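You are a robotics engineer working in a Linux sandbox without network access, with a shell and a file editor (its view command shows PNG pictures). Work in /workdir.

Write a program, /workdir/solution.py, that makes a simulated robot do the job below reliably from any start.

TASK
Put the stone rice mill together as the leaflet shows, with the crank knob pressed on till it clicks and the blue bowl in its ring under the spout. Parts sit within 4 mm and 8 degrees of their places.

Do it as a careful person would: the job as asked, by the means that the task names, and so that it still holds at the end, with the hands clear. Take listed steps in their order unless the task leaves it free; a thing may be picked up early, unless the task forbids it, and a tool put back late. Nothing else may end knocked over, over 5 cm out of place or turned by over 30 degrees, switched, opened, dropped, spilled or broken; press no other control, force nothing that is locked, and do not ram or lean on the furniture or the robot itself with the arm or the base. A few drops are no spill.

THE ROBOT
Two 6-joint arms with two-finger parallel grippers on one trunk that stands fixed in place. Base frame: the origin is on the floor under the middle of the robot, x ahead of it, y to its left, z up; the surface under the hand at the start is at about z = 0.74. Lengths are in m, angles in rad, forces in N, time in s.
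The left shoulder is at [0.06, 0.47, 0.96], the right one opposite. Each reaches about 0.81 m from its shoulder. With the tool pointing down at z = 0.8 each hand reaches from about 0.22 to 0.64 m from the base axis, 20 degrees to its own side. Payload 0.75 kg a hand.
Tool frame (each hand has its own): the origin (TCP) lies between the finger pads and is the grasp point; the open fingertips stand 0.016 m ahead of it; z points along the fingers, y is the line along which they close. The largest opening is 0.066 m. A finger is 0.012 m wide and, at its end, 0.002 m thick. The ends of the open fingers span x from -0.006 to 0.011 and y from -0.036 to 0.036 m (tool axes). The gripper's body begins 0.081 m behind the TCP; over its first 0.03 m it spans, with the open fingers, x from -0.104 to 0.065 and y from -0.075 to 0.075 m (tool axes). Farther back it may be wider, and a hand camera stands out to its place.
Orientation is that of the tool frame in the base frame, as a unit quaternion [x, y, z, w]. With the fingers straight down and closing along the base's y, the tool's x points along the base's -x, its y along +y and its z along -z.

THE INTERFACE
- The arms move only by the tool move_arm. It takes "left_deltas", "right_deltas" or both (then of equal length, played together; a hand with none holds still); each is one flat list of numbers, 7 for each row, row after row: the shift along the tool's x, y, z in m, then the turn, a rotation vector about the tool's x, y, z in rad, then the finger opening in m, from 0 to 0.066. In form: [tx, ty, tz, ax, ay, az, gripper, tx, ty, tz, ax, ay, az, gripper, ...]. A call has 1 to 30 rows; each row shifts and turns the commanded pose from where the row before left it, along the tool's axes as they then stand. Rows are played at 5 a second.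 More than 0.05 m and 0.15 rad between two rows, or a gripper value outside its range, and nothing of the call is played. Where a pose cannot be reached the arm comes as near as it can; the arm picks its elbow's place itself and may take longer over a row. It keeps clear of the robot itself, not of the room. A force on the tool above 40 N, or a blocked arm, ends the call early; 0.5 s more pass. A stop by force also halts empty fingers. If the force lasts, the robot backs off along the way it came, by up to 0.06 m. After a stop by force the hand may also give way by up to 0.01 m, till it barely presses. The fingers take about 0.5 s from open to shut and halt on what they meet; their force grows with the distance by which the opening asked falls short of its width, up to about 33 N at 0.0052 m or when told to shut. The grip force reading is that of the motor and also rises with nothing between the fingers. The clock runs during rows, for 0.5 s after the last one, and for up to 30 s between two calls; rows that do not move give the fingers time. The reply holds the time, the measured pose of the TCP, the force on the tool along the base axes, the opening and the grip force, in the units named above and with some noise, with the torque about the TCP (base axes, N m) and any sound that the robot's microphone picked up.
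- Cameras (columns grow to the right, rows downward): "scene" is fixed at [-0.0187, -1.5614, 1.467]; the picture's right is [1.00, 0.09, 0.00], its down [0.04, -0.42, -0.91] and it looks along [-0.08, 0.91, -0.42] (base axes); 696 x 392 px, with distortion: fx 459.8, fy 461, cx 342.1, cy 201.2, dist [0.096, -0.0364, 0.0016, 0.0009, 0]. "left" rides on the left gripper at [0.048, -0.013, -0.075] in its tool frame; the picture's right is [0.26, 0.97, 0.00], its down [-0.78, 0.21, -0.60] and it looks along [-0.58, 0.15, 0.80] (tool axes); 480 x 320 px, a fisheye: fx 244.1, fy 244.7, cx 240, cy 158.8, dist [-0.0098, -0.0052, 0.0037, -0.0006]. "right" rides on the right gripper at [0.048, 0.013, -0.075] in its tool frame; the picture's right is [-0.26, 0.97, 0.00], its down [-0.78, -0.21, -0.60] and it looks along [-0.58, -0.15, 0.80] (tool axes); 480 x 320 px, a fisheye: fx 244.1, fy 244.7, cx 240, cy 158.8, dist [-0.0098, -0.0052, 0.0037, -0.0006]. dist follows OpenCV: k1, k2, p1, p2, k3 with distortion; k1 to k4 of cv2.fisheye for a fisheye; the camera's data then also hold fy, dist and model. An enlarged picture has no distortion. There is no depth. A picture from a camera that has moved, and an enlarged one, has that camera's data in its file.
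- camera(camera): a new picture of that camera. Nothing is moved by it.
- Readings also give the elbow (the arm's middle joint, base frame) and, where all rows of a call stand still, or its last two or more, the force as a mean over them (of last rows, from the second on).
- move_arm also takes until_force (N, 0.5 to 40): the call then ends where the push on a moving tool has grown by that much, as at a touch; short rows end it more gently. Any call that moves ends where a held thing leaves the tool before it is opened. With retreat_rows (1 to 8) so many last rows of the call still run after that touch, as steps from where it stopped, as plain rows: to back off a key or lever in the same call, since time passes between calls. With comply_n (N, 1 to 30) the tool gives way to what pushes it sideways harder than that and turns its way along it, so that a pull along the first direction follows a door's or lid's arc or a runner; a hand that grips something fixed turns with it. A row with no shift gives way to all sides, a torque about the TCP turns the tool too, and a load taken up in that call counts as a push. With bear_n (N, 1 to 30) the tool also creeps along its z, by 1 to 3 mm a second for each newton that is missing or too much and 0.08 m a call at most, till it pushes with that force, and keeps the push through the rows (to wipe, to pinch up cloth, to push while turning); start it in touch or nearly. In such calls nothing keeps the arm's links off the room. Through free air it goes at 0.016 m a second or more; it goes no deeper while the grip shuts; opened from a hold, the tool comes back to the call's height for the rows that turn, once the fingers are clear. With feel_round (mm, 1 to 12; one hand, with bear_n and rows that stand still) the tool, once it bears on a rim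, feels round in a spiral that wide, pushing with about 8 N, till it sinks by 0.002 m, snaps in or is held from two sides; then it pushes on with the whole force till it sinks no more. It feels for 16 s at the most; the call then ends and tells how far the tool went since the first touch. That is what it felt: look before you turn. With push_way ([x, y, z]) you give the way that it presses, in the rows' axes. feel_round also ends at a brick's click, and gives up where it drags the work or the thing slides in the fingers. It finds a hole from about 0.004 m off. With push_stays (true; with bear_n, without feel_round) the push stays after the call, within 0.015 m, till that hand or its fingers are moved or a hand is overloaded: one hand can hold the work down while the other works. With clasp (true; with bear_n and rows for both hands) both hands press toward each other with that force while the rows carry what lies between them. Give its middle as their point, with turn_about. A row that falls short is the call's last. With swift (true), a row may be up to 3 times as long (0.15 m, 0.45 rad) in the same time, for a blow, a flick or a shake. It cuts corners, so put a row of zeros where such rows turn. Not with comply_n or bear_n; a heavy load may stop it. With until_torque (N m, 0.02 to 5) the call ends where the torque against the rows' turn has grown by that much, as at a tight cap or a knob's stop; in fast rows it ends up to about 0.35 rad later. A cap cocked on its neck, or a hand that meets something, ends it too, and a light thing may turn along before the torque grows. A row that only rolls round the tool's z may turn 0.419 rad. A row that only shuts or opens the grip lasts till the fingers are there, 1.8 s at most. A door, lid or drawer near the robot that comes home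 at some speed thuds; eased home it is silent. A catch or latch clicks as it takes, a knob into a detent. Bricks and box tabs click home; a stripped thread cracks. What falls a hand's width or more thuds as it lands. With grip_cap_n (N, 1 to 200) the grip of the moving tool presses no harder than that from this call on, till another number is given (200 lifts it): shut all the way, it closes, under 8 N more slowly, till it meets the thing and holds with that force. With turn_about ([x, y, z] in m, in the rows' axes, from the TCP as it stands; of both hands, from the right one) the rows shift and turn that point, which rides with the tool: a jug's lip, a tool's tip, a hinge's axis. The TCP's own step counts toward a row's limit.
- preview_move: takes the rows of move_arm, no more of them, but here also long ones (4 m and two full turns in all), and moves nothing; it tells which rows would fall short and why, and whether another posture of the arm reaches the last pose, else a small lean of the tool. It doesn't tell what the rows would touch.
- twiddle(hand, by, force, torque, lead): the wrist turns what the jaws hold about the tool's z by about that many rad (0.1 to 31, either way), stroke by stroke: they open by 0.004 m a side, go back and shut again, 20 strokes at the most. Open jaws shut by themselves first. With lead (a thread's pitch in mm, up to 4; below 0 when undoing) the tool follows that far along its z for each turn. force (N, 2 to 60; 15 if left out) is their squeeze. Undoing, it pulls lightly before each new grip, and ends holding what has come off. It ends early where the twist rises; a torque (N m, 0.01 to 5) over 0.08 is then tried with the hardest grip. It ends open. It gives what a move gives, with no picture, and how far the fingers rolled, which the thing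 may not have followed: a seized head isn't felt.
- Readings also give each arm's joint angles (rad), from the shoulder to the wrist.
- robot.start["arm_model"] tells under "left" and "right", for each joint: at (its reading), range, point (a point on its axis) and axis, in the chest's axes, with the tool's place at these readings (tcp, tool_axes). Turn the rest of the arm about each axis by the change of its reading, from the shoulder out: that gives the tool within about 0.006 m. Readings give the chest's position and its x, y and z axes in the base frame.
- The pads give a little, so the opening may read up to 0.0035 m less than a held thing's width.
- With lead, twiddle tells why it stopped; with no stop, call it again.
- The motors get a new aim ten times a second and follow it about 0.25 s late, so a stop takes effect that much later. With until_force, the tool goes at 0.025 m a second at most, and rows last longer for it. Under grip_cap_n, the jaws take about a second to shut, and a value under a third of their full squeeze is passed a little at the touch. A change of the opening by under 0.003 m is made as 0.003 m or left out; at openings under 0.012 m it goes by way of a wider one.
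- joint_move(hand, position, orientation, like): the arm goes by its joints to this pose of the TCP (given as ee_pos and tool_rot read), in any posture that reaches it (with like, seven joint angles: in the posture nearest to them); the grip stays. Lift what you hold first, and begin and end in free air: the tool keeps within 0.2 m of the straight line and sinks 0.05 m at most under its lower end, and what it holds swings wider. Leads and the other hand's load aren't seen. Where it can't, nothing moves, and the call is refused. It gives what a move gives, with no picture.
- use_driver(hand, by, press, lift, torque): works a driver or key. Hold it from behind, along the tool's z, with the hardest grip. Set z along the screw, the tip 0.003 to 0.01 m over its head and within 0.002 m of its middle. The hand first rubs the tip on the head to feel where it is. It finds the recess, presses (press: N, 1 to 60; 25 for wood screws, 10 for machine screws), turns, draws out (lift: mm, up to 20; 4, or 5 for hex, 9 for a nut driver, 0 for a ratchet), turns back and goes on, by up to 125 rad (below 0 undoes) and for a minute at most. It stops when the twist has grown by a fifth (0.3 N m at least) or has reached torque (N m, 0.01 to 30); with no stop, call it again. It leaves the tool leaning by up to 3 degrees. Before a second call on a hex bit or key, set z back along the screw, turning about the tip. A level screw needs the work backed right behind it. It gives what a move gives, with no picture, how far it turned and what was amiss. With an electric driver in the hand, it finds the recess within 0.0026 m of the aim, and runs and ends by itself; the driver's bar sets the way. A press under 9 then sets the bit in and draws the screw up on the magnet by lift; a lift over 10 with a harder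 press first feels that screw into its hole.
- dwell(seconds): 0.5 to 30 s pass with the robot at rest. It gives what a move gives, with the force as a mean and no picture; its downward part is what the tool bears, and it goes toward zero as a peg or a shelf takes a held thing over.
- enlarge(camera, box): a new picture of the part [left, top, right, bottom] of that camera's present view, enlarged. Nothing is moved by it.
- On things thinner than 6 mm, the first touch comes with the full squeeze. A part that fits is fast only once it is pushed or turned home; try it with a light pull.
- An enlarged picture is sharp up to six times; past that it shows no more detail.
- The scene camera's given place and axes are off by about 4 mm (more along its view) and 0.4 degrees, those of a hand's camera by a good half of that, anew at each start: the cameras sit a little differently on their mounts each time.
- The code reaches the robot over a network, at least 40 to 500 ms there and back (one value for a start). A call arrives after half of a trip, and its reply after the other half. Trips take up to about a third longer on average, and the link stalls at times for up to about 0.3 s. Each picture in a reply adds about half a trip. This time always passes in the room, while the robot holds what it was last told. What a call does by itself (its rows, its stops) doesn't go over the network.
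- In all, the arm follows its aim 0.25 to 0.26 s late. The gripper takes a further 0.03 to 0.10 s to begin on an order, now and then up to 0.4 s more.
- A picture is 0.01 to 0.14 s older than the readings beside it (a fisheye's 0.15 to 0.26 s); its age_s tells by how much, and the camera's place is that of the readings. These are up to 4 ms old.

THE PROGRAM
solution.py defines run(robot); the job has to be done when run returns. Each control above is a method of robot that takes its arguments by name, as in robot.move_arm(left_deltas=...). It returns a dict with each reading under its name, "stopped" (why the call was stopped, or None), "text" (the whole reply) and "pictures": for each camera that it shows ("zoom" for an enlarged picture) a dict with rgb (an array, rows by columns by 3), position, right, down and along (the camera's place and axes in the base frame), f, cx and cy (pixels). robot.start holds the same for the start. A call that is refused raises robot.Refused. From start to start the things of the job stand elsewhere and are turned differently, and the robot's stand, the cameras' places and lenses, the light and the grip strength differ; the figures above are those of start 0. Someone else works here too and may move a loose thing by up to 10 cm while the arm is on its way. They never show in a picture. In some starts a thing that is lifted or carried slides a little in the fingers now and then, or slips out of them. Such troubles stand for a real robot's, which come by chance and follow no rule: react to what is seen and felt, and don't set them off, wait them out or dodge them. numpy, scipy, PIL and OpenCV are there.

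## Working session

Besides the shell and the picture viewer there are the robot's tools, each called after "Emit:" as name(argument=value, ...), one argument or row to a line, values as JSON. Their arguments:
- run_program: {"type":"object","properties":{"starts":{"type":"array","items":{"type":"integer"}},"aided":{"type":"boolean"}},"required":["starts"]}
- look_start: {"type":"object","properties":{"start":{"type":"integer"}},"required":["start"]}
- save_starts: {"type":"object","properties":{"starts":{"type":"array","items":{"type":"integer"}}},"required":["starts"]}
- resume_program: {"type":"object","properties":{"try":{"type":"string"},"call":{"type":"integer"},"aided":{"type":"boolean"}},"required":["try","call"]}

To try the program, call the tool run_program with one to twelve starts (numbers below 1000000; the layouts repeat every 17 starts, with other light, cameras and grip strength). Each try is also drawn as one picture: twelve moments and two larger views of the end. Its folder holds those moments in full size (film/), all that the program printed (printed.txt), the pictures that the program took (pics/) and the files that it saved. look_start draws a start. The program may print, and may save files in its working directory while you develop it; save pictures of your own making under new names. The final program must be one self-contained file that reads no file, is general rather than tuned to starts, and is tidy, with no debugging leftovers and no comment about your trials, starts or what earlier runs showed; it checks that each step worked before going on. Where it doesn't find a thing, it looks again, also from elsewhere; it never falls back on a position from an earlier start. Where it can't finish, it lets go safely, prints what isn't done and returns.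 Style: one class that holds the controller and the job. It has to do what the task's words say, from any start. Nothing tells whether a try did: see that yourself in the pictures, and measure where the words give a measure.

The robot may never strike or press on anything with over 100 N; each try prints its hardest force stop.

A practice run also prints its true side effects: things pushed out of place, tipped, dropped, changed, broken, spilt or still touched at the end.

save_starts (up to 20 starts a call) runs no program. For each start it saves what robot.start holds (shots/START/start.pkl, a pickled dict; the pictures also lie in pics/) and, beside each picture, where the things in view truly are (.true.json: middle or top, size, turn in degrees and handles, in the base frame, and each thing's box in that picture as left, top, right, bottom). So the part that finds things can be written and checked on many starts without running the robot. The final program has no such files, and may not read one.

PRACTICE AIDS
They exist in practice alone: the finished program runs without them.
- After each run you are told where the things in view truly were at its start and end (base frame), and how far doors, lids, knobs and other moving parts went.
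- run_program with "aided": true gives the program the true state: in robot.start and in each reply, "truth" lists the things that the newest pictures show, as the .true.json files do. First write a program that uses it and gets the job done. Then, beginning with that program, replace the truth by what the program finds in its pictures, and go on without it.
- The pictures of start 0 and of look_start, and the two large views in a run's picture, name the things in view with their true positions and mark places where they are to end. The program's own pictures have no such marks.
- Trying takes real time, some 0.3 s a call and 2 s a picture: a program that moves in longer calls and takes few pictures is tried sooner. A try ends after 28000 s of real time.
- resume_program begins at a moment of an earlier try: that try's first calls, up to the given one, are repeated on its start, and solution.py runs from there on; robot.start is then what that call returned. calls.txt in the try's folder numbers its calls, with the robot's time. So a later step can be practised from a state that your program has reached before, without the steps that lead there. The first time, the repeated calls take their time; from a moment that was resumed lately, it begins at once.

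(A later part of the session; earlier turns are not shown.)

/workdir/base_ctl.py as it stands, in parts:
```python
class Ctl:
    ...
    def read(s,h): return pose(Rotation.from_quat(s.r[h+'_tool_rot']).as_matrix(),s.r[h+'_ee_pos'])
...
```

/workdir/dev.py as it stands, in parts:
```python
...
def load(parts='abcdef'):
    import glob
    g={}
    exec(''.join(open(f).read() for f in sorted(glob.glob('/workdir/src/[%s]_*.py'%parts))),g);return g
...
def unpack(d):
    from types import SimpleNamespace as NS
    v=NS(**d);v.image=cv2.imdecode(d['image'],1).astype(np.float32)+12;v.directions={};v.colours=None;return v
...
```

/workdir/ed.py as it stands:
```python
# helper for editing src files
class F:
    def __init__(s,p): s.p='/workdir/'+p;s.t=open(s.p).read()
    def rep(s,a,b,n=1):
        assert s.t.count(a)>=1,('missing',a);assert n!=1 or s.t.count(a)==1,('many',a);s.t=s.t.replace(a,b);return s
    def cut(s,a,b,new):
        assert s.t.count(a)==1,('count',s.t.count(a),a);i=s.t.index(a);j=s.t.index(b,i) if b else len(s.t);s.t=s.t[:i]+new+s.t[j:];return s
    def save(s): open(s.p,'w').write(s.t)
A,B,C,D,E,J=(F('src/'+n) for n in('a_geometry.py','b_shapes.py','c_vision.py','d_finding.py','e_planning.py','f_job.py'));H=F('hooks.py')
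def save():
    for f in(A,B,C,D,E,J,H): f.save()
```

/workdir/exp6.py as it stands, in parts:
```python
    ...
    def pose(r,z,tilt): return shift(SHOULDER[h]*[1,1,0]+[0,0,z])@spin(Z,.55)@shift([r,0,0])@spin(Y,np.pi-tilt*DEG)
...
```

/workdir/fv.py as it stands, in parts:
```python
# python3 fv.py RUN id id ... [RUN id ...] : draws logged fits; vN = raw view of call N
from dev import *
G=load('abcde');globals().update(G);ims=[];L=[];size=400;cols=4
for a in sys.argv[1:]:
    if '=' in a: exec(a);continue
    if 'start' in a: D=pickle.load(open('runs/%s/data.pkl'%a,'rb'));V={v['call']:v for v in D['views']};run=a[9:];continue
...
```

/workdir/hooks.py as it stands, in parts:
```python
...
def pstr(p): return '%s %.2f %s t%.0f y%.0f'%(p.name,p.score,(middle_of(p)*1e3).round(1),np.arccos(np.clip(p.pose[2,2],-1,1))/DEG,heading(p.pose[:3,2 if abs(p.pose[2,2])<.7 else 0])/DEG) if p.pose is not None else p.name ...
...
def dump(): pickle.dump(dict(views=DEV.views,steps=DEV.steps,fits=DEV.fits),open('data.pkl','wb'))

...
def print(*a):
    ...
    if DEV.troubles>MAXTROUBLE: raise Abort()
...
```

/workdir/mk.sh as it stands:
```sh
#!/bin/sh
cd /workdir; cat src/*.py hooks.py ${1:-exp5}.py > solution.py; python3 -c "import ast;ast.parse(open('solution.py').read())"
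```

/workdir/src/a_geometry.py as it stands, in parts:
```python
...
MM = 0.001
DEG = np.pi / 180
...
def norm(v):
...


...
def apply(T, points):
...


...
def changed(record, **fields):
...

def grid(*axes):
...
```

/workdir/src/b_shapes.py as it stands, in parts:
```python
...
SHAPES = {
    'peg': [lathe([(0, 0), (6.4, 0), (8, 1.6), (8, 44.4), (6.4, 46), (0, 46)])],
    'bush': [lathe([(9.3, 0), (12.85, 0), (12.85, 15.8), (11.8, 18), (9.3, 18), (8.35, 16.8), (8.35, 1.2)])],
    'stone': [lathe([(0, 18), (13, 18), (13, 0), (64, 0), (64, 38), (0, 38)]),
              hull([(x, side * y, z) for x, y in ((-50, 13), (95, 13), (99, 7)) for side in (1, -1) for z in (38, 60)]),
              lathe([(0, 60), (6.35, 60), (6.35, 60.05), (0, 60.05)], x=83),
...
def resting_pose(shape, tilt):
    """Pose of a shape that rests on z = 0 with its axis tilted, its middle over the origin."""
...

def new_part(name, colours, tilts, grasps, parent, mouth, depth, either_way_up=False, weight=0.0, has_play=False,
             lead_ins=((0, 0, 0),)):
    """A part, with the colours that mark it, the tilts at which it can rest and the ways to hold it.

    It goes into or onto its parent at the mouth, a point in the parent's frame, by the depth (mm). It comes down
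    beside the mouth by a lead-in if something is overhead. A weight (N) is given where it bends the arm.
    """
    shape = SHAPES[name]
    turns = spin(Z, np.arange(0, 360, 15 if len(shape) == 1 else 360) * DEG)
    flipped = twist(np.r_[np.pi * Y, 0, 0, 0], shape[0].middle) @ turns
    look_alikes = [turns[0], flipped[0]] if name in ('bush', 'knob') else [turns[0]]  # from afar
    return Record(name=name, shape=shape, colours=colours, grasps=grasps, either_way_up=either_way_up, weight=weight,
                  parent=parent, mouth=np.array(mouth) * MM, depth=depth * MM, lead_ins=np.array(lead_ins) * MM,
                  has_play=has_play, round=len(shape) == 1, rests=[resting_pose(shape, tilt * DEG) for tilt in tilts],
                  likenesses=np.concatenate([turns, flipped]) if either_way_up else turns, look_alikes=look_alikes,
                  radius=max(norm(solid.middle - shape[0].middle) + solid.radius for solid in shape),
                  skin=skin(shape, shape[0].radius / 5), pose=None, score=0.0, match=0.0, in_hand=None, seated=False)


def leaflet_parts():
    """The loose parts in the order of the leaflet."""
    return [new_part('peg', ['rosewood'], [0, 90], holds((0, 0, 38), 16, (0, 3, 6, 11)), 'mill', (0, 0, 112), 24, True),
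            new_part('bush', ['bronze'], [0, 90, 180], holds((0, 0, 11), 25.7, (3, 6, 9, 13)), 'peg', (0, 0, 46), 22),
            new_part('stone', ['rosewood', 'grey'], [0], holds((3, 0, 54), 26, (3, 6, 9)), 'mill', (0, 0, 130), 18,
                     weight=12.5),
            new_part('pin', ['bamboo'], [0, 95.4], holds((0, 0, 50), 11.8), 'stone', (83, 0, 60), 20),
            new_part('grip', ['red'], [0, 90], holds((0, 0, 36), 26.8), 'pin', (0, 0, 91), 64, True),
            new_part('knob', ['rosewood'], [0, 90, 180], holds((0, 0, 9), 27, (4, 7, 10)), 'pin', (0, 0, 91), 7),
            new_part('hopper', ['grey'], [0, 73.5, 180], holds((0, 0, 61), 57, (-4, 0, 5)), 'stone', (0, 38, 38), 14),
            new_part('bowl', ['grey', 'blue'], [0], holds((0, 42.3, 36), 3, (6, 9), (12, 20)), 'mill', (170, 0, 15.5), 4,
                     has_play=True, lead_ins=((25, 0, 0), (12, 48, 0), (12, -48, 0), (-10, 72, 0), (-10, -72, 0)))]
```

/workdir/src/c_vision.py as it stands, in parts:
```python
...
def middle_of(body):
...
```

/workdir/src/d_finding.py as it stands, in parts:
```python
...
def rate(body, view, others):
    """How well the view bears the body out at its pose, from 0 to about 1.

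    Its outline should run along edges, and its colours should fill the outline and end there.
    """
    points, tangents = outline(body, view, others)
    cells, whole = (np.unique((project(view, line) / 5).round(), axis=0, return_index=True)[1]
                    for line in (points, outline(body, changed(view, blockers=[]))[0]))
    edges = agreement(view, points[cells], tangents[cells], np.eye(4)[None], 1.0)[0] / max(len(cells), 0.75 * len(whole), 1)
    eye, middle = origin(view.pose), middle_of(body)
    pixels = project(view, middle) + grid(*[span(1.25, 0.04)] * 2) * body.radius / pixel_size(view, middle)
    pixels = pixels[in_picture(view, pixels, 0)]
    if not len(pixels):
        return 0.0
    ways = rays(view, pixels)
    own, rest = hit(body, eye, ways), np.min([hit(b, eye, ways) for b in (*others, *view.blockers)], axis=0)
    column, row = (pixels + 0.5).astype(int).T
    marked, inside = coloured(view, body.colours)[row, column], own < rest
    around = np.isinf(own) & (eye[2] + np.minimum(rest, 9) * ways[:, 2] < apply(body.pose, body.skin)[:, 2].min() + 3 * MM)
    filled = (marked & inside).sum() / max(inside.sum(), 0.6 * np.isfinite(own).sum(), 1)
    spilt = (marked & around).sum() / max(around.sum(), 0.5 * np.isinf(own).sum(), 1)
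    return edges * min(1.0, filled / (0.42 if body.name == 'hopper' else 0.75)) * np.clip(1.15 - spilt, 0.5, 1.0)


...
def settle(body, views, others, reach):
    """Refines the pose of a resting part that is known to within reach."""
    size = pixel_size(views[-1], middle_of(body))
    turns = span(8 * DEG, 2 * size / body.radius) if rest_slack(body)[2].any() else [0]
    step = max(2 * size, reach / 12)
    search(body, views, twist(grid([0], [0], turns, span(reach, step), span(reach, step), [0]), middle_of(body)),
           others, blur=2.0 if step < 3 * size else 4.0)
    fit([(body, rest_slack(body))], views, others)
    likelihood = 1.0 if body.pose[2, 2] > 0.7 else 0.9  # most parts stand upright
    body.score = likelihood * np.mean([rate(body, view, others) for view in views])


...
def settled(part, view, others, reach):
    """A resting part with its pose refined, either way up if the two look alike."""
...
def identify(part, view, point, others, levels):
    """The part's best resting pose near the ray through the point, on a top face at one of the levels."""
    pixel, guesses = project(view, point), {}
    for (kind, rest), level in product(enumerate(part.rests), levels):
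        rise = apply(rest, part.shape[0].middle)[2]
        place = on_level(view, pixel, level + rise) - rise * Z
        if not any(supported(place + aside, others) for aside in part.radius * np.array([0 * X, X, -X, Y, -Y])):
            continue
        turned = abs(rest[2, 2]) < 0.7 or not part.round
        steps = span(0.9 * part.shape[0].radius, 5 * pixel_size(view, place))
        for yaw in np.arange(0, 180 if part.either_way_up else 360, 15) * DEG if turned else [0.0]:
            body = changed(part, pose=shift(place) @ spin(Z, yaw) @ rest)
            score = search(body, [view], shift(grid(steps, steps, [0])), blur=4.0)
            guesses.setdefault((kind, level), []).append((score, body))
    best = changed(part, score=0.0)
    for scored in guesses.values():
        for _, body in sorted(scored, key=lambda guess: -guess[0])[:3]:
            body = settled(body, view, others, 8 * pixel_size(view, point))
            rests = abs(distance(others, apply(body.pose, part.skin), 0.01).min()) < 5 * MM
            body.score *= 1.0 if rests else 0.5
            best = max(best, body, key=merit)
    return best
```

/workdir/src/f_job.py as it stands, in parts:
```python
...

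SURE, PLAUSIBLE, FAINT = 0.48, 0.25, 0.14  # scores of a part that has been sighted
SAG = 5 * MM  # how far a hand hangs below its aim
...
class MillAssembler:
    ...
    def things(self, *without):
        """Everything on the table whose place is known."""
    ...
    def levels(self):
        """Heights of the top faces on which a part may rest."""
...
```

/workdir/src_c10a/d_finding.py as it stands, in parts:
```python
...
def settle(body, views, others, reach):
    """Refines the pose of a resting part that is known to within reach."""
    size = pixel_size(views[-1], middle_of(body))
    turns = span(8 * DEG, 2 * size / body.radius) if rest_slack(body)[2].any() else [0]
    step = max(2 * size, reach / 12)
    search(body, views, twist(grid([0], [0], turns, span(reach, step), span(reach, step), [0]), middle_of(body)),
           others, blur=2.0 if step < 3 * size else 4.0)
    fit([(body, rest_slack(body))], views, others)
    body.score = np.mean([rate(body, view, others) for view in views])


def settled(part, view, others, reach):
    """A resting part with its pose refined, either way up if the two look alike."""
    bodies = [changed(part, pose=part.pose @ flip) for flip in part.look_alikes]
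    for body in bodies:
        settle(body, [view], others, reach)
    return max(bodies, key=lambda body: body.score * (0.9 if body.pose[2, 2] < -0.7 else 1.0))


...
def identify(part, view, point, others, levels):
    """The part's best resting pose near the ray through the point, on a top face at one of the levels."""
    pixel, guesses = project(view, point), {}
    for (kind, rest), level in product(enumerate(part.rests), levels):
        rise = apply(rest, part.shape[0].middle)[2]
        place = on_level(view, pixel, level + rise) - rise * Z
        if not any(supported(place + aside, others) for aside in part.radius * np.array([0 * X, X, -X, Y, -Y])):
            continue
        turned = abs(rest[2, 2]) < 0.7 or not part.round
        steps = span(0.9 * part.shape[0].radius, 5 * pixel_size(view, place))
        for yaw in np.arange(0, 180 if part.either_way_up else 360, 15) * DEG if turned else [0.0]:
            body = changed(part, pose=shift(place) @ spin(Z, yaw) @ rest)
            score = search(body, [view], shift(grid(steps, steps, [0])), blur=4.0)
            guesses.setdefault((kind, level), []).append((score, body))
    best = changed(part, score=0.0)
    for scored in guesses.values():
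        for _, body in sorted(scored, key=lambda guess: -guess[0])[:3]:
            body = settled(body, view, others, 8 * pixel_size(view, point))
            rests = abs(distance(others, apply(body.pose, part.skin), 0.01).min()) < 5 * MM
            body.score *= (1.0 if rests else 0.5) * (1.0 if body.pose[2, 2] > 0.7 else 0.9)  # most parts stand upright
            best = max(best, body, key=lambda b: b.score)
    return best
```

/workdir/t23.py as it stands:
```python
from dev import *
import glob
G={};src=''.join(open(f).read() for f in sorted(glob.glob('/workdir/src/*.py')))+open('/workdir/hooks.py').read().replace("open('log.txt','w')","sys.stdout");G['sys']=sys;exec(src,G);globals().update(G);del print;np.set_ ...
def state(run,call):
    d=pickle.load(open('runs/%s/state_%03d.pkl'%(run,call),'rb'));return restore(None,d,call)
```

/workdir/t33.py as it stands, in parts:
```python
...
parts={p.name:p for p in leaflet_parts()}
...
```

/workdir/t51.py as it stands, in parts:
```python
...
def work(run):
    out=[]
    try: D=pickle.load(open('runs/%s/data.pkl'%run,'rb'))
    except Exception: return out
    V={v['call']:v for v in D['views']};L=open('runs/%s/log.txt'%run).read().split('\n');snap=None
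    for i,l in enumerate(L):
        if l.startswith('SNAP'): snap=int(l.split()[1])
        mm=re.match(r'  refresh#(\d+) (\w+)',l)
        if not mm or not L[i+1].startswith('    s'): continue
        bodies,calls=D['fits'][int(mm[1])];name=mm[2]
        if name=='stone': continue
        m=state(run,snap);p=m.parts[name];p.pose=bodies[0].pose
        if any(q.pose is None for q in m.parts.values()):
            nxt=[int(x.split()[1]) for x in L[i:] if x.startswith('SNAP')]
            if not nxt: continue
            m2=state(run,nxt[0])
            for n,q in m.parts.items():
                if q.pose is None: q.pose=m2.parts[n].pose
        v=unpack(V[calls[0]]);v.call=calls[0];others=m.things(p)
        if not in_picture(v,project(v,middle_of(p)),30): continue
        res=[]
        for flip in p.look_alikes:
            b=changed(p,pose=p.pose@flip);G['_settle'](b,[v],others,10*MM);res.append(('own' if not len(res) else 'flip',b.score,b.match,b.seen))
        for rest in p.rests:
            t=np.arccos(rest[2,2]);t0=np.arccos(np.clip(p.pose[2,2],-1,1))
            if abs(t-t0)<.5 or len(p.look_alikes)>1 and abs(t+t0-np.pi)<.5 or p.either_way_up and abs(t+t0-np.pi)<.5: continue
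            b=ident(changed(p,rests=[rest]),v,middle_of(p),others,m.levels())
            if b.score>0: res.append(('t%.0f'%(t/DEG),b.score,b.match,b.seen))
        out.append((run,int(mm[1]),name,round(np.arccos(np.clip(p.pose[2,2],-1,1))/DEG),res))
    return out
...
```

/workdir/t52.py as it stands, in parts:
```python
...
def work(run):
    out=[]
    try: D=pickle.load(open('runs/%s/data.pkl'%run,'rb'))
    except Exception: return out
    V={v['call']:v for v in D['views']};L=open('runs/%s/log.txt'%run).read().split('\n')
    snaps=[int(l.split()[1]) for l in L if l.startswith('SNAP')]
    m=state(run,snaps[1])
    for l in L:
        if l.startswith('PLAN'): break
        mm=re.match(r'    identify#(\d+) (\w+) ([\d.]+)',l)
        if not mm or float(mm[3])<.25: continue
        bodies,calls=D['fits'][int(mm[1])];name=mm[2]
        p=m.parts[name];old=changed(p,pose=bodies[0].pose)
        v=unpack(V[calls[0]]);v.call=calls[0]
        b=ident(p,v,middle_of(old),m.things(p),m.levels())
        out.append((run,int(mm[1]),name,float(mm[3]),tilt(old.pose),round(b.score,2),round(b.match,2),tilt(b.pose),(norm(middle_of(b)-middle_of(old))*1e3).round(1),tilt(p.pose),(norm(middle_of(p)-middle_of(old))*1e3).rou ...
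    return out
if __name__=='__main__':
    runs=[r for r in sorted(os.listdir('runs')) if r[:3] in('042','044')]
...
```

```bash
cd /workdir && export OMP_NUM_THREADS=1 && python3 fv.py size=380 cols=4 044_start160 7 044_start158 9 30 044_start157 15 44 044_start163 3 044_start166 9 042_start148 7; grep -n "identify#\|scan\|surveyed" runs/044_start158/log.txt | cut -c1-110 | awk 'NR%1==0' | head -70
```

```text
4:  scan 51 left [0.41 0.28 0.75]
5:    identify#0 stone 0.73 [564.3 294.3 772.2] t0 y-31 cpu 1.6
6:    identify#1 bowl 0.01 [220.   80.7 762.3] t0 y0 cpu 0.3
7:    identify#2 hopper 0.12 [248.4  38.9 762.7] t74 y100 cpu 0.8
8:    identify#3 hopper 0.27 [286.9 174.5 762.4] t72 y158 cpu 1.3
9:    identify#4 grip 0.86 [347.3 258.8 782.1] t0 y0 cpu 1.3
10:  scan 62 left [0.59 0.3  0.75]
11:  scan 70 left [0.37 0.06 0.75]
12:    identify#5 bowl 0.55 [332.3 -61.7 773.8] t0 y0 cpu 0.4
13:    identify#6 pin 0.76 [ 421.2 -231.7  798.8] t0 y0 cpu 2.2
14:    identify#7 peg 0.25 [316.7 135.3 776.3] t0 y0 cpu 2.4
15:    identify#8 knob 0.87 [320.5 131.9 763.5] t0 y0 cpu 1.4
16:  scan 77 right [ 0.41 -0.28  0.75]
17:    identify#9 hopper 0.33 [ 571.4 -367.7  775.2] t75 y1 cpu 6.9
18:    identify#10 peg 0.71 [ 369.1 -381.5  776. ] t0 y0 cpu 1.1
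19:    identify#11 bush 0.60 [ 441.5 -446.8  752. ] t90 y90 cpu 2.5
20:  scan 82 right [ 0.59 -0.3   0.75]
21:    identify#12 hopper 0.31 [ 555.  -364.   787.6] t0 y0 cpu 7.0
22:  scan 85 right [ 0.37 -0.06  0.75]
23:  scan 89 left [0.35 0.42 0.75]
24:    identify#13 hopper 0.11 [323.7 608.9 762.8] t74 y-31 cpu 1.6
25:    identify#14 hopper 0.19 [788.2 625.2 763.3] t76 y-113 cpu 1.4
26:    identify#15 hopper 0.11 [325.5 609.4 761.9] t72 y-33 cpu 1.8
27:    identify#16 hopper 0.07 [694.6 376.8 773.9] t0 y0 cpu 1.7
28:    identify#17 hopper 0.12 [280.  478.8 763.2] t73 y-171 cpu 2.1
29:    identify#18 hopper 0.13 [280.4 486.9 761.4] t73 y-172 cpu 2.0
30:  scan 100 left [0.59 0.46 0.75]
31:    identify#19 hopper 0.16 [491.4 605.7 761.1] t75 y0 cpu 2.3
32:    identify#20 hopper 0.17 [356.7 593.8 765.1] t71 y91 cpu 1.2
33:    identify#21 hopper 0.12 [610.1 595.3 762.5] t73 y127 cpu 2.6
34:    identify#22 hopper 0.03 [724.8 377.6 773.6] t0 y0 cpu 0.6
35:    identify#23 hopper 0.12 [543.  588.  773.9] t0 y0 cpu 2.4
36:    identify#24 hopper 0.13 [543.5 667.4 762.7] t74 y3 cpu 1.6
37:    identify#25 hopper 0.17 [385.6 587.6 773.8] t0 y0 cpu 1.5
38:  scan 111 left [0.63 0.1  0.75]
39:    identify#26 hopper 0.09 [687.4 119.1 887.5] t72 y-119 cpu 16.8
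40:    identify#27 hopper 0.04 [733.2 199.8 785.9] t180 y180 cpu 0.9
41:    identify#28 hopper 0.03 [713.5 350.2 774.1] t0 y0 cpu 1.8
42:  scan 120 right [ 0.35 -0.42  0.75]
43:    identify#29 hopper 0.23 [ 782.5 -620.9  763.6] t71 y-131 cpu 1.7
44:    identify#30 hopper 0.27 [ 614.7 -346.4  774.5] t74 y-135 cpu 4.2
45:    identify#31 hopper 0.22 [ 779.  -620.1  762.4] t74 y-137 cpu 1.4
46:    identify#32 hopper 0.19 [ 767.6 -552.8  763. ] t73 y-13 cpu 2.3
47:    identify#33 hopper 0.27 [ 285.1 -181.3  762.9] t74 y-168 cpu 1.1
48:  scan 127 right [ 0.59 -0.46  0.75]
49:    identify#34 hopper 0.16 [ 770.7 -616.8  761.7] t74 y-137 cpu 3.5
50:    identify#35 hopper 0.12 [ 747.  -636.   761.2] t72 y152 cpu 3.0
51:    identify#36 hopper 0.16 [ 737.3 -553.2  774. ] t0 y0 cpu 3.0
52:    identify#37 hopper 0.26 [ 839.6 -545.2  760.9] t81 y58 cpu 3.2
53:    identify#38 hopper 0.06 [ 582.4 -358.6  773.6] t70 y-144 cpu 2.3
54:    identify#39 hopper 0.14 [ 752.5 -636.3  761.5] t73 y-58 cpu 3.6
55:  scan 135 right [ 0.63 -0.1   0.75]
56:    identify#40 hopper 0.10 [667.9 -27.7 886.5] t73 y127 cpu 13.9
57:    identify#41 hopper 0.18 [648.4  28.5 884.2] t0 y0 cpu 7.0
58:surveyed 139 cpu 135 
68:    identify#42 peg 0.38 [ 369.8 -381.1  776.9] t0 y0 cpu 0.9
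572:    identify#125 hopper 0.06 [ 556.3 -363.4  788.3] t0 y0 cpu 3.6
574:  scan 680 right [ 0.57 -0.37  0.75]
575:    identify#126 hopper 0.32 [ 555.9 -364.4  787.4] t0 y0 cpu 5.1
576:    identify#127 hopper 0.12 [ 839.1 -541.6  762.5] t73 y51 cpu 1.4
577:    identify#128 hopper 0.15 [ 769.4 -559.7  763. ] t75 y172 cpu 1.8
578:  scan 687 right [ 0.57 -0.25  0.75]
579:    identify#129 hopper 0.38 [ 554.7 -364.3  787. ] t0 y0 cpu 6.0
580:    identify#130 hopper 0.47 [ 560.2 -366.9  775. ] t0 y0 cpu 3.8
581:  scan 692 right [ 0.57 -0.49  0.75]
582:    identify#131 hopper 0.14 [ 735.9 -627.5  774.3] t180 y180 cpu 2.8
583:    identify#132 hopper 0.17 [ 737.8 -554.6  773.7] t0 y0 cpu 3.0
584:    identify#133 hopper 0.16 [ 835.9 -544.6  764.4] t76 y63 cpu 2.9
585:    identify#134 hopper 0.14 [ 747.4 -635.5  761.6] t68 y154 cpu 2.8
586:  scan 698 right [ 0.45 -0.37  0.75]
```

View /tmp/a.png

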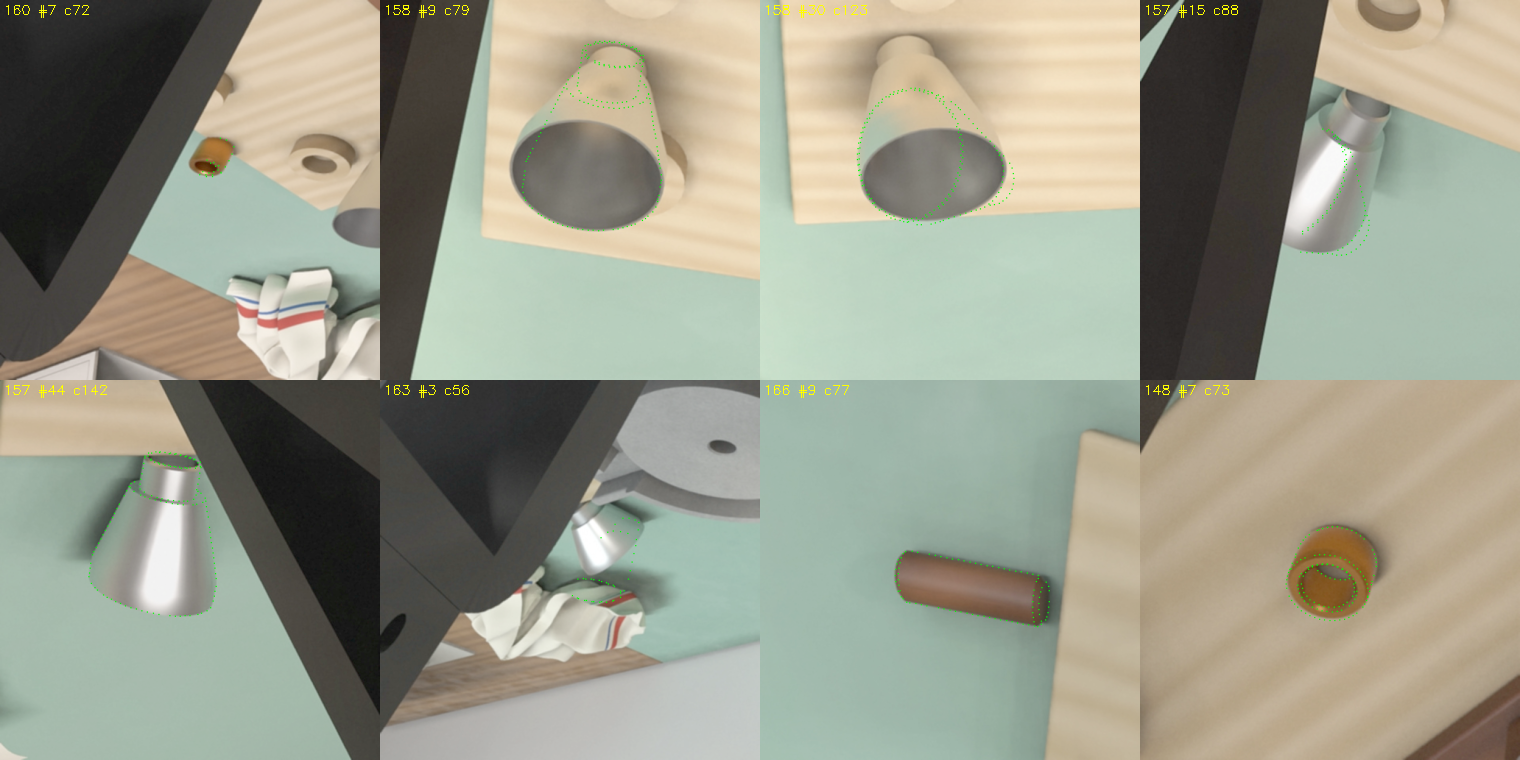

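```bash
cd /workdir && export OMP_NUM_THREADS=1 && cat > t53.py <<'E'
from t23 import *
import re,collections
def tilt(T): return round(np.arccos(np.clip(T[2,2],-1,1))/DEG)
rows=[]
for run in [r for r in sorted(os.listdir('runs')) if r[:3] in('038','042','044')]:
    try: D=pickle.load(open('runs/%s/data.pkl'%run,'rb'))
    except Exception: continue
    L=open('runs/%s/log.txt'%run).read().split('\n');first={}
    for i,l in enumerate(L):
        mm=re.match(r'  refresh#(\d+) (\w+)',l)
        if mm and L[i+1].startswith('    s') and mm[2] not in first: first[mm[2]]=(D['fits'][int(mm[1])][0][0].pose,i)
    for i,l in enumerate(L):
        mm=re.match(r'    identify#(\d+) (\w+) ([\d.]+)',l)
        if not mm or mm[2] not in first or i>first[mm[2]][1]: continue
        b=D['fits'][int(mm[1])][0][0];T=first[mm[2]][0];mid=SHAPES[mm[2]][0].middle
        d=norm(apply(b.pose,mid)-apply(T,mid))*1e3
        rows.append((mm[2],float(mm[3]),b.match,b.seen,d,abs(tilt(T)-tilt(b.pose)),run,int(mm[1])))
import matplotlib;matplotlib.use('Agg');import matplotlib.pyplot as plt
f,ax=plt.subplots(1,2,figsize=(14,6))
for a,sel in zip(ax,(lambda n:n=='hopper',lambda n:n!='hopper')):
    for c,t in(('g',lambda r:r[4]<10 and (r[5]<20 or r[5]>160)),('orange',lambda r:r[4]<110 and not(r[4]<10 and (r[5]<20 or r[5]>160))),('r',lambda r:r[4]>=110)):
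        R=[r for r in rows if sel(r[0]) and t(r)];a.scatter([r[1] for r in R],[r[2] for r in R],c=c,s=14)
    a.axvline(.25);a.axvline(.48);a.grid()
plt.tight_layout();plt.savefig('/tmp/a.png',dpi=80);pickle.dump(rows,open('t53.pkl','wb'))
E
python3 t53.py 2>&1 | tail -3
```

```text
    import matplotlib;matplotlib.use('Agg');import matplotlib.pyplot as plt
    ^^^^^^^^^^^^^^^^^
ModuleNotFoundError: No module named 'matplotlib'
```

```bash
cd /workdir && export OMP_NUM_THREADS=1 && sed -i '/^import matplotlib/,$d' t53.py && cat >> t53.py <<'E'
pickle.dump(rows,open('t53.pkl','wb'))
im=np.full((520,1200,3),255,np.uint8)
for x0,sel in zip((40,640),(lambda n:n=='hopper',lambda n:n!='hopper')):
    P=lambda s,m:(int(x0+s*520),int(500-(m-.2)/.8*480))
    for g in np.arange(0,1.01,.1):
        cv2.line(im,P(g,.2),P(g,1),(220,220,220));cv2.putText(im,'%.1f'%g,P(g,.17),0,.35,(0,0,0))
        if g>=.2: cv2.line(im,P(0,g),P(1,g),(220,220,220));cv2.putText(im,'%.1f'%g,P(-.06,g),0,.35,(0,0,0))
    for c,t in(((0,160,0),lambda r:r[4]<10 and (r[5]<20 or r[5]>160)),((0,160,255),lambda r:r[4]<110 and not(r[4]<10 and (r[5]<20 or r[5]>160))),((0,0,255),lambda r:r[4]>=110)):
        for r in rows:
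            if sel(r[0]) and t(r): cv2.circle(im,P(r[1],r[2]),2,c,-1)
cv2.imwrite('/tmp/a.png',im)
E
python3 t53.py 2>&1 | tail -3
```

```text
(no output)
```

View /tmp/a.png

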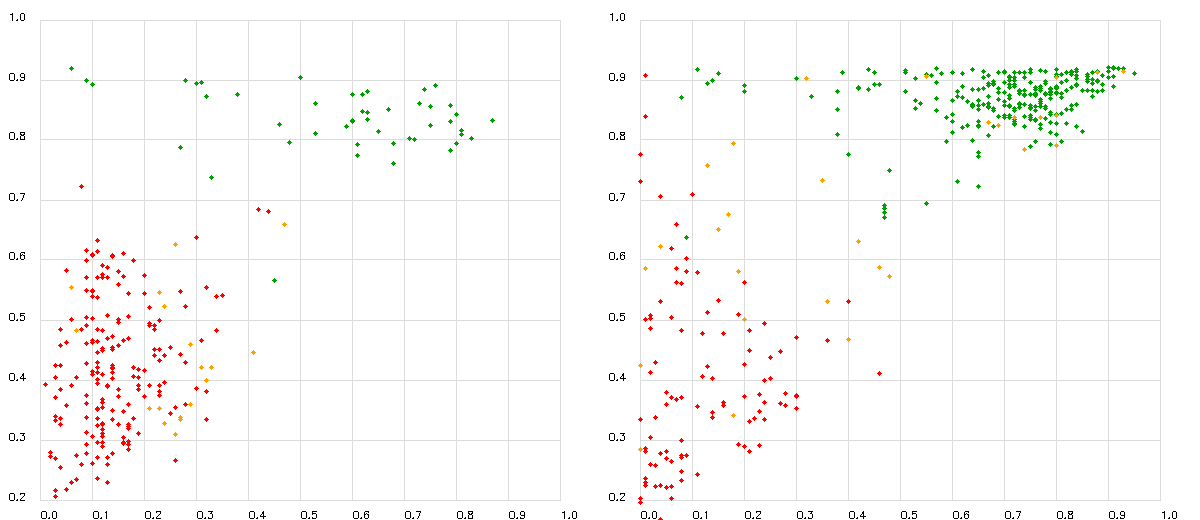

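```bash
cd /workdir && export OMP_NUM_THREADS=1 && python3 - <<'E' > /tmp/args
import pickle,sys
R=pickle.load(open('t53.pkl','rb'))
S=[r for r in R if r[4]<10 and r[1]<.33 and r[2]>.85]
for r in S: print(r[0],r[1],round(r[2],2),r[3],r[6],r[7],file=sys.stderr)
print(' '.join('%s %d'%(r[6],r[7]) for r in S[:15]))
E
python3 fv.py size=300 cols=5 $(cat /tmp/args)
```

```text
bowl 0.14 0.9 70 038_start110 3
bowl 0.3 0.9 90 038_start123 101
grip 0.11 0.92 30 042_start139 1
bowl 0.2 0.89 81 042_start144 3
bowl 0.2 0.88 76 042_start148 4
bowl 0.13 0.89 62 042_start152 8
knob 0.15 0.91 14 044_start157 4
hopper 0.31 0.9 302 044_start158 12
hopper 0.06 0.92 178 044_start158 125
hopper 0.32 0.87 306 044_start158 126
hopper 0.1 0.89 235 044_start158 143
hopper 0.09 0.9 254 044_start158 144
hopper 0.28 0.9 309 044_start158 149
hopper 0.3 0.89 289 044_start158 150
bowl 0.08 0.87 54 044_start169 7
```

View /tmp/a.png

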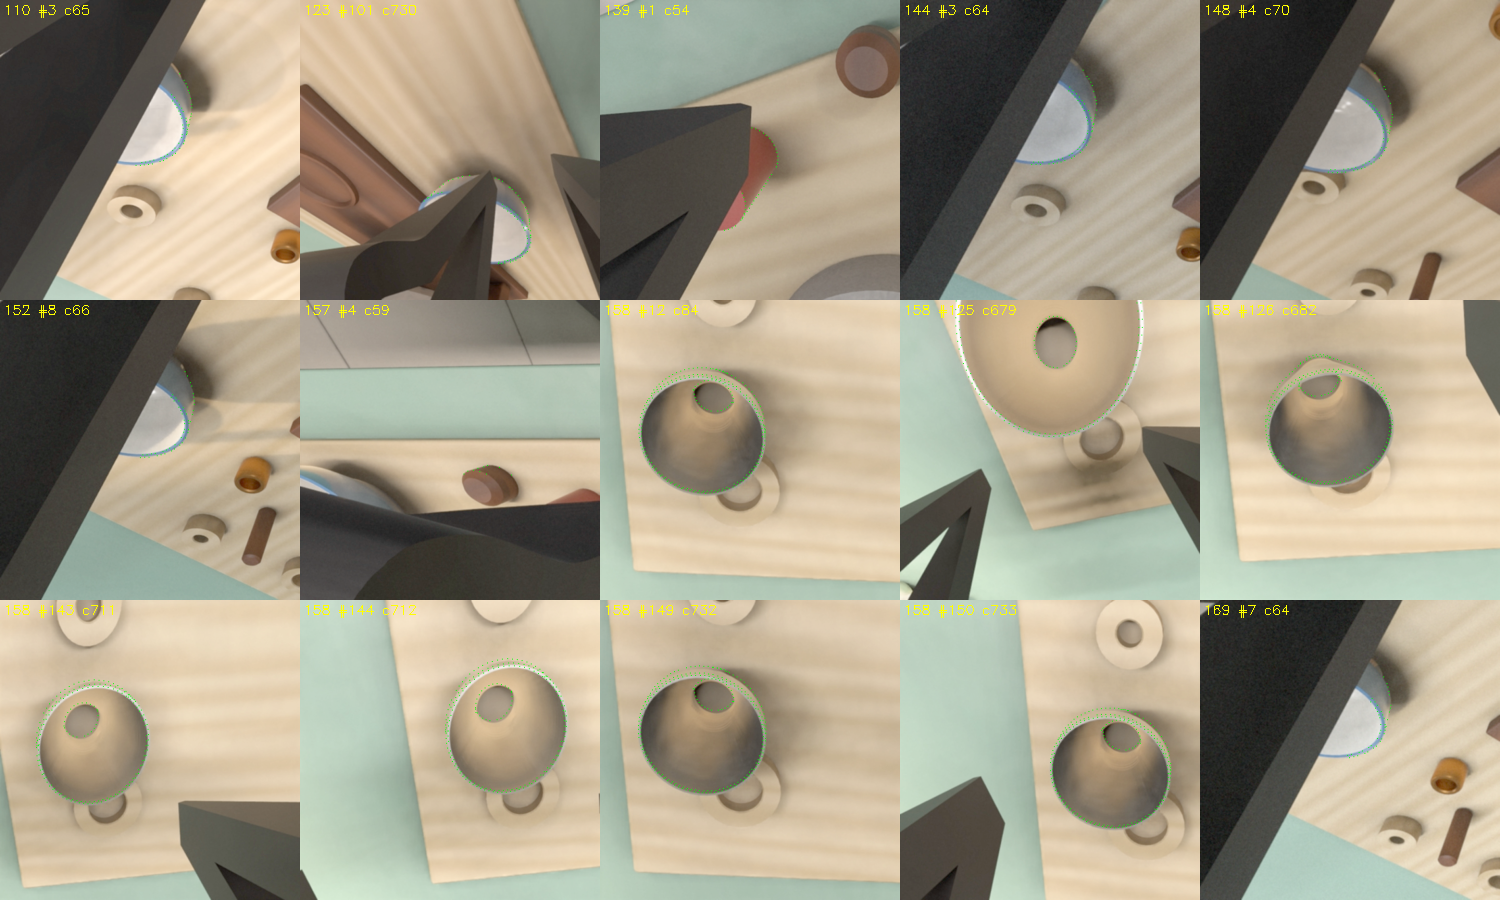

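```bash
cd /workdir && export OMP_NUM_THREADS=1 && cp src_c10a/*.py src/ && cat > e1.py <<'E'
from ed import *
B.rep("either_way_up=False, weight=0.0, has_play=False,\n             lead_ins=((0, 0, 0),)):","either_way_up=False, weight=0.0, has_play=False,\n             mirrors=False, lead_ins=((0, 0, 0),)):")
B.rep("    beside the mouth by a lead-in if something is overhead. A weight (N) is given where it bends the arm.\n","    beside the mouth by a lead-in if something is overhead. A weight (N) is given where it bends the arm. A part\n    that mirrors its surroundings need not show its own colour.\n")
B.rep("has_play=has_play, round=len(shape) == 1, rests=[resting_pose(shape, tilt * DEG) for tilt in tilts],","has_play=has_play, mirrors=mirrors, round=len(shape) == 1,\n                  rests=[resting_pose(shape, tilt * DEG) for tilt in tilts],")
B.rep("'stone', (0, 38, 38), 14),","'stone', (0, 38, 38), 14,\n                     mirrors=True),")
D.rep("min(1.0, filled / (0.42 if body.name == 'hopper' else 0.75))","min(1.0, filled / 0.75 + 0.6 * body.mirrors)")
D.rep('''    """Refines the pose of a resting part that is known to within reach."""''','''    """Refines the pose of a resting part that is known to within reach, and scores it."""''')
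D.rep('''    body.score = np.mean([rate(body, view, others) for view in views])
''','''    likelihood = 1.0 if body.pose[2, 2] > 0.7 else 0.9  # most parts stand upright
    body.score = likelihood * (body.match / 0.83) ** 3 * np.mean([rate(body, view, others) for view in views])
''')
D.rep("    return max(bodies, key=lambda body: body.score * (0.9 if body.pose[2, 2] < -0.7 else 1.0))","    return max(bodies, key=lambda body: body.score)")
D.rep("            body.score *= (1.0 if rests else 0.5) * (1.0 if body.pose[2, 2] > 0.7 else 0.9)  # most parts stand upright\n","            body.score *= 1.0 if rests else 0.5\n")
save()
E
python3 e1.py; cat > t54.py <<'E'
from t23 import *
import re,collections,multiprocessing as mp
def tilt(T): return round(np.arccos(np.clip(T[2,2],-1,1))/DEG)
def work(run):
    rows=[]
    try: D=pickle.load(open('runs/%s/data.pkl'%run,'rb'))
    except Exception: return rows
    V={v['call']:v for v in D['views']}
    L=open('runs/%s/log.txt'%run).read().split('\n');first={};snaps=[int(l.split()[1]) for l in L if l.startswith('SNAP')]
    for i,l in enumerate(L):
        mm=re.match(r'  refresh#(\d+) (\w+)',l)
        if mm and L[i+1].startswith('    s') and mm[2] not in first: first[mm[2]]=(D['fits'][int(mm[1])][0][0].pose,i)
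    m=state(run,snaps[1])
    for i,l in enumerate(L):
        if l.startswith('SNAP') and int(l.split()[1])>snaps[0]: m=state(run,int(l.split()[1]))
        mm=re.match(r'    (identify|review)#(\d+) (\w+) ([-\d.]+)',l)
        if not mm or mm[3] not in first or i>first[mm[3]][1]: continue
        (b,),calls=D['fits'][int(mm[2])];T=first[mm[3]][0];mid=SHAPES[mm[3]][0].middle
        d=norm(apply(b.pose,mid)-apply(T,mid))*1e3;s=float(mm[4]);p=m.parts[mm[3]]
        if p.mirrors:
            s=rate(changed(p,pose=b.pose),unpack(V[calls[0]]),m.things(p))*(1 if b.pose[2,2]>.7 else .9)
        rows.append((mm[3],s*(b.match/.83)**3,b.match,b.seen,d,abs(tilt(T)-tilt(b.pose)),run,int(mm[2]),mm[1],float(mm[4])))
    return rows
if __name__=='__main__':
    with mp.Pool(2) as P: rows=sum(P.map(work,[r for r in sorted(os.listdir('runs')) if r[:3] in('038','042','044')],1),[])
    true=lambda r:r[4]<10 and (r[5]<20 or r[5]>160)
    for kind in('identify','review'):
      for nm,sel in(('hopper',lambda n:n=='hopper'),('rest',lambda n:n!='hopper')):
        for lab,t in(('true',true),('near',lambda r:not true(r) and r[4]<110),('false',lambda r:r[4]>=110)):
            R=[r for r in rows if r[8]==kind and sel(r[0]) and t(r)]
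            print(kind,nm,lab,'old',np.histogram([r[9] for r in R],[-1,FAINT,PLAUSIBLE,SURE,9])[0],'new',np.histogram([r[1] for r in R],[-1,FAINT,PLAUSIBLE,SURE,9])[0])
    for r in rows:
        if r[8]=='review' and true(r) and r[1]<.2 or r[8]=='identify' and r[4]>110 and r[1]>.15: print(r[0],'%.2f %.2f'%r[1:3],r[3],round(r[4]),r[6:])
E
timeout 575 python3 t54.py 2>&1 | tail -40
```

```text
identify hopper true old [ 3  0  9 35] new [ 0  2  5 40]
identify hopper near old [ 2  5 11  0] new [17  0  1  0]
identify hopper false old [103  69  20   0] new [191   1   0   0]
identify rest true old [  4   4  18 252] new [  2   7  13 256]
identify rest near old [ 5  6  6 12] new [12  5  1 11]
identify rest false old [63 25 13  0] new [101   0   0   0]
review hopper true old [  0   0  30 195] new [  0   1  53 171]
review hopper near old [ 0  0 10  0] new [9 1 0 0]
review hopper false old [0 0 0 0] new [0 0 0 0]
review rest true old [  0   0   6 823] new [  0   0   9 820]
review rest near old [ 2  1  3 20] new [ 6  2  0 18]
review rest false old [0 0 0 0] new [0 0 0 0]
hopper 0.15 0.62 162 431 ('038_start130', 23, 'identify', 0.09)
```

```bash
cd /workdir && export OMP_NUM_THREADS=1 && cat > e1.py <<'E'
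from ed import *
J.rep("SURE, PLAUSIBLE, FAINT = 0.48, 0.25, 0.14","SURE, PLAUSIBLE, FAINT = 0.42, 0.2, 0.12")
save()
E
python3 e1.py; cat > t50.py <<'E'
from t23 import *
run='044_start164'
D=pickle.load(open('runs/%s/data.pkl'%run,'rb'));V={v['call']:v for v in D['views']}
m=state(run,224);p=m.parts['bush'];good=p.pose.copy()
for c in (220,224,234,245,259,270,281,292):
    if c not in V: continue
    v=unpack(V[c]);v.call=c
    print(c,pstr(settled(p,v,m.things(p),10*MM)),'|',pstr(G['_identify'](p,v,middle_of(p),m.things(p),m.levels())))
E
python3 t50.py; timeout 500 python3 t52.py 2>&1 | grep -v "^SNAP\|review#" | sed 's/np.float64//g' | tail -40
```

```text
224 bush 0.59 [ 538.6 -454.2  759.1] t0 y0 | bush 0.60 [ 538.6 -454.1  759.1] t0 y0
234 bush 0.32 [ 538.7 -453.6  758.1] t0 y0 | bush 0.32 [ 538.7 -453.6  758.1] t0 y0
245 bush 0.48 [ 540.5 -454.2  757.9] t0 y0 | bush 0.48 [ 540.5 -454.2  757.9] t0 y0
259 bush 0.41 [ 538.7 -452.8  757.8] t0 y0 | bush 0.41 [ 538.7 -452.8  757.8] t0 y0
270 bush 0.37 [ 537.7 -453.7  757.8] t0 y0 | bush 0.37 [ 537.7 -453.7  757.8] t0 y0
281 bush 0.60 [ 536.9 -455.6  758.2] t0 y0 | bush 0.62 [ 536.9 -455.6  758.2] t0 y0
292 bush 0.31 [ 538.7 -453.5  758.1] t0 y0 | bush 0.32 [ 538.7 -453.5  758.1] t0 y0
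225
('042_start141', 11, 'hopper', 0.28, 0, (0.04), (0.44), 0, (13.9), 0, (394.0))
('042_start142', 14, 'hopper', 0.31, 0, (0.09), (0.57), 70, (44.0), 0, (414.5))
('042_start142', 15, 'hopper', 0.27, 79, (0.92), (0.87), 0, (72.2), 0, (73.7))
('042_start144', 4, 'hopper', 0.32, 76, (0.12), (0.64), 73, (23.6), 0, (334.6))
('042_start145', 20, 'bush', 0.65, 180, (0.48), (0.86), 0, (0.7), 180, (0.0))
('042_start148', 5, 'hopper', 0.34, 72, (0.1), (0.69), 70, (31.6), 0, (297.0))
('042_start148', 7, 'bush', 0.55, 180, (0.62), (0.86), 0, (1.4), 180, (0.0))
('042_start149', 1, 'hopper', 0.42, 71, (0.08), (0.66), 71, (15.4), 0, (493.6))
('042_start149', 8, 'peg', 0.76, 86, (0.83), (0.86), 90, (13.0), 93, (8.2))
('042_start151', 8, 'bush', 0.65, 180, (0.58), (0.85), 0, (0.9), 180, (0.0))
('044_start157', 15, 'hopper', 0.29, 74, (0.12), (0.71), 74, (45.6), 73, (44.7))
('044_start157', 28, 'hopper', 0.28, 82, (0.01), (0.4), 76, (4.4), 73, (1040.1))
('044_start157', 44, 'hopper', 0.59, 73, (0.22), (0.64), 70, (9.9), 73, (0.0))
('044_start158', 9, 'hopper', 0.33, 75, (0.27), (0.8), 0, (19.5), 75, (0.0))
('044_start158', 30, 'hopper', 0.27, 74, (0.13), (0.77), 0, (63.1), 75, (48.2))
('044_start158', 37, 'hopper', 0.26, 81, (0.02), (0.43), 76, (19.4), 75, (321.9))
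('044_start160', 7, 'bush', 0.48, 0, (0.58), (0.85), 92, (9.3), 0, (1.8))
('044_start160', 12, 'hopper', 0.61, 0, (0.47), (0.76), 0, (0.0), 0, (0.0))
('044_start163', 3, 'hopper', 0.26, 0, (0.1), (0.64), 73, (59.4), 73, (39.2))
('044_start164', 15, 'hopper', 0.32, 71, (0.03), (0.39), 74, (4.2), 0, (336.3))
('044_start166', 9, 'peg', 0.79, 90, (0.74), (0.84), 89, (3.9), 0, (518.0))
```

```bash
cd /workdir && ls resume.txt 2>/dev/null; ./mk.sh
```

```text
(no output)
```

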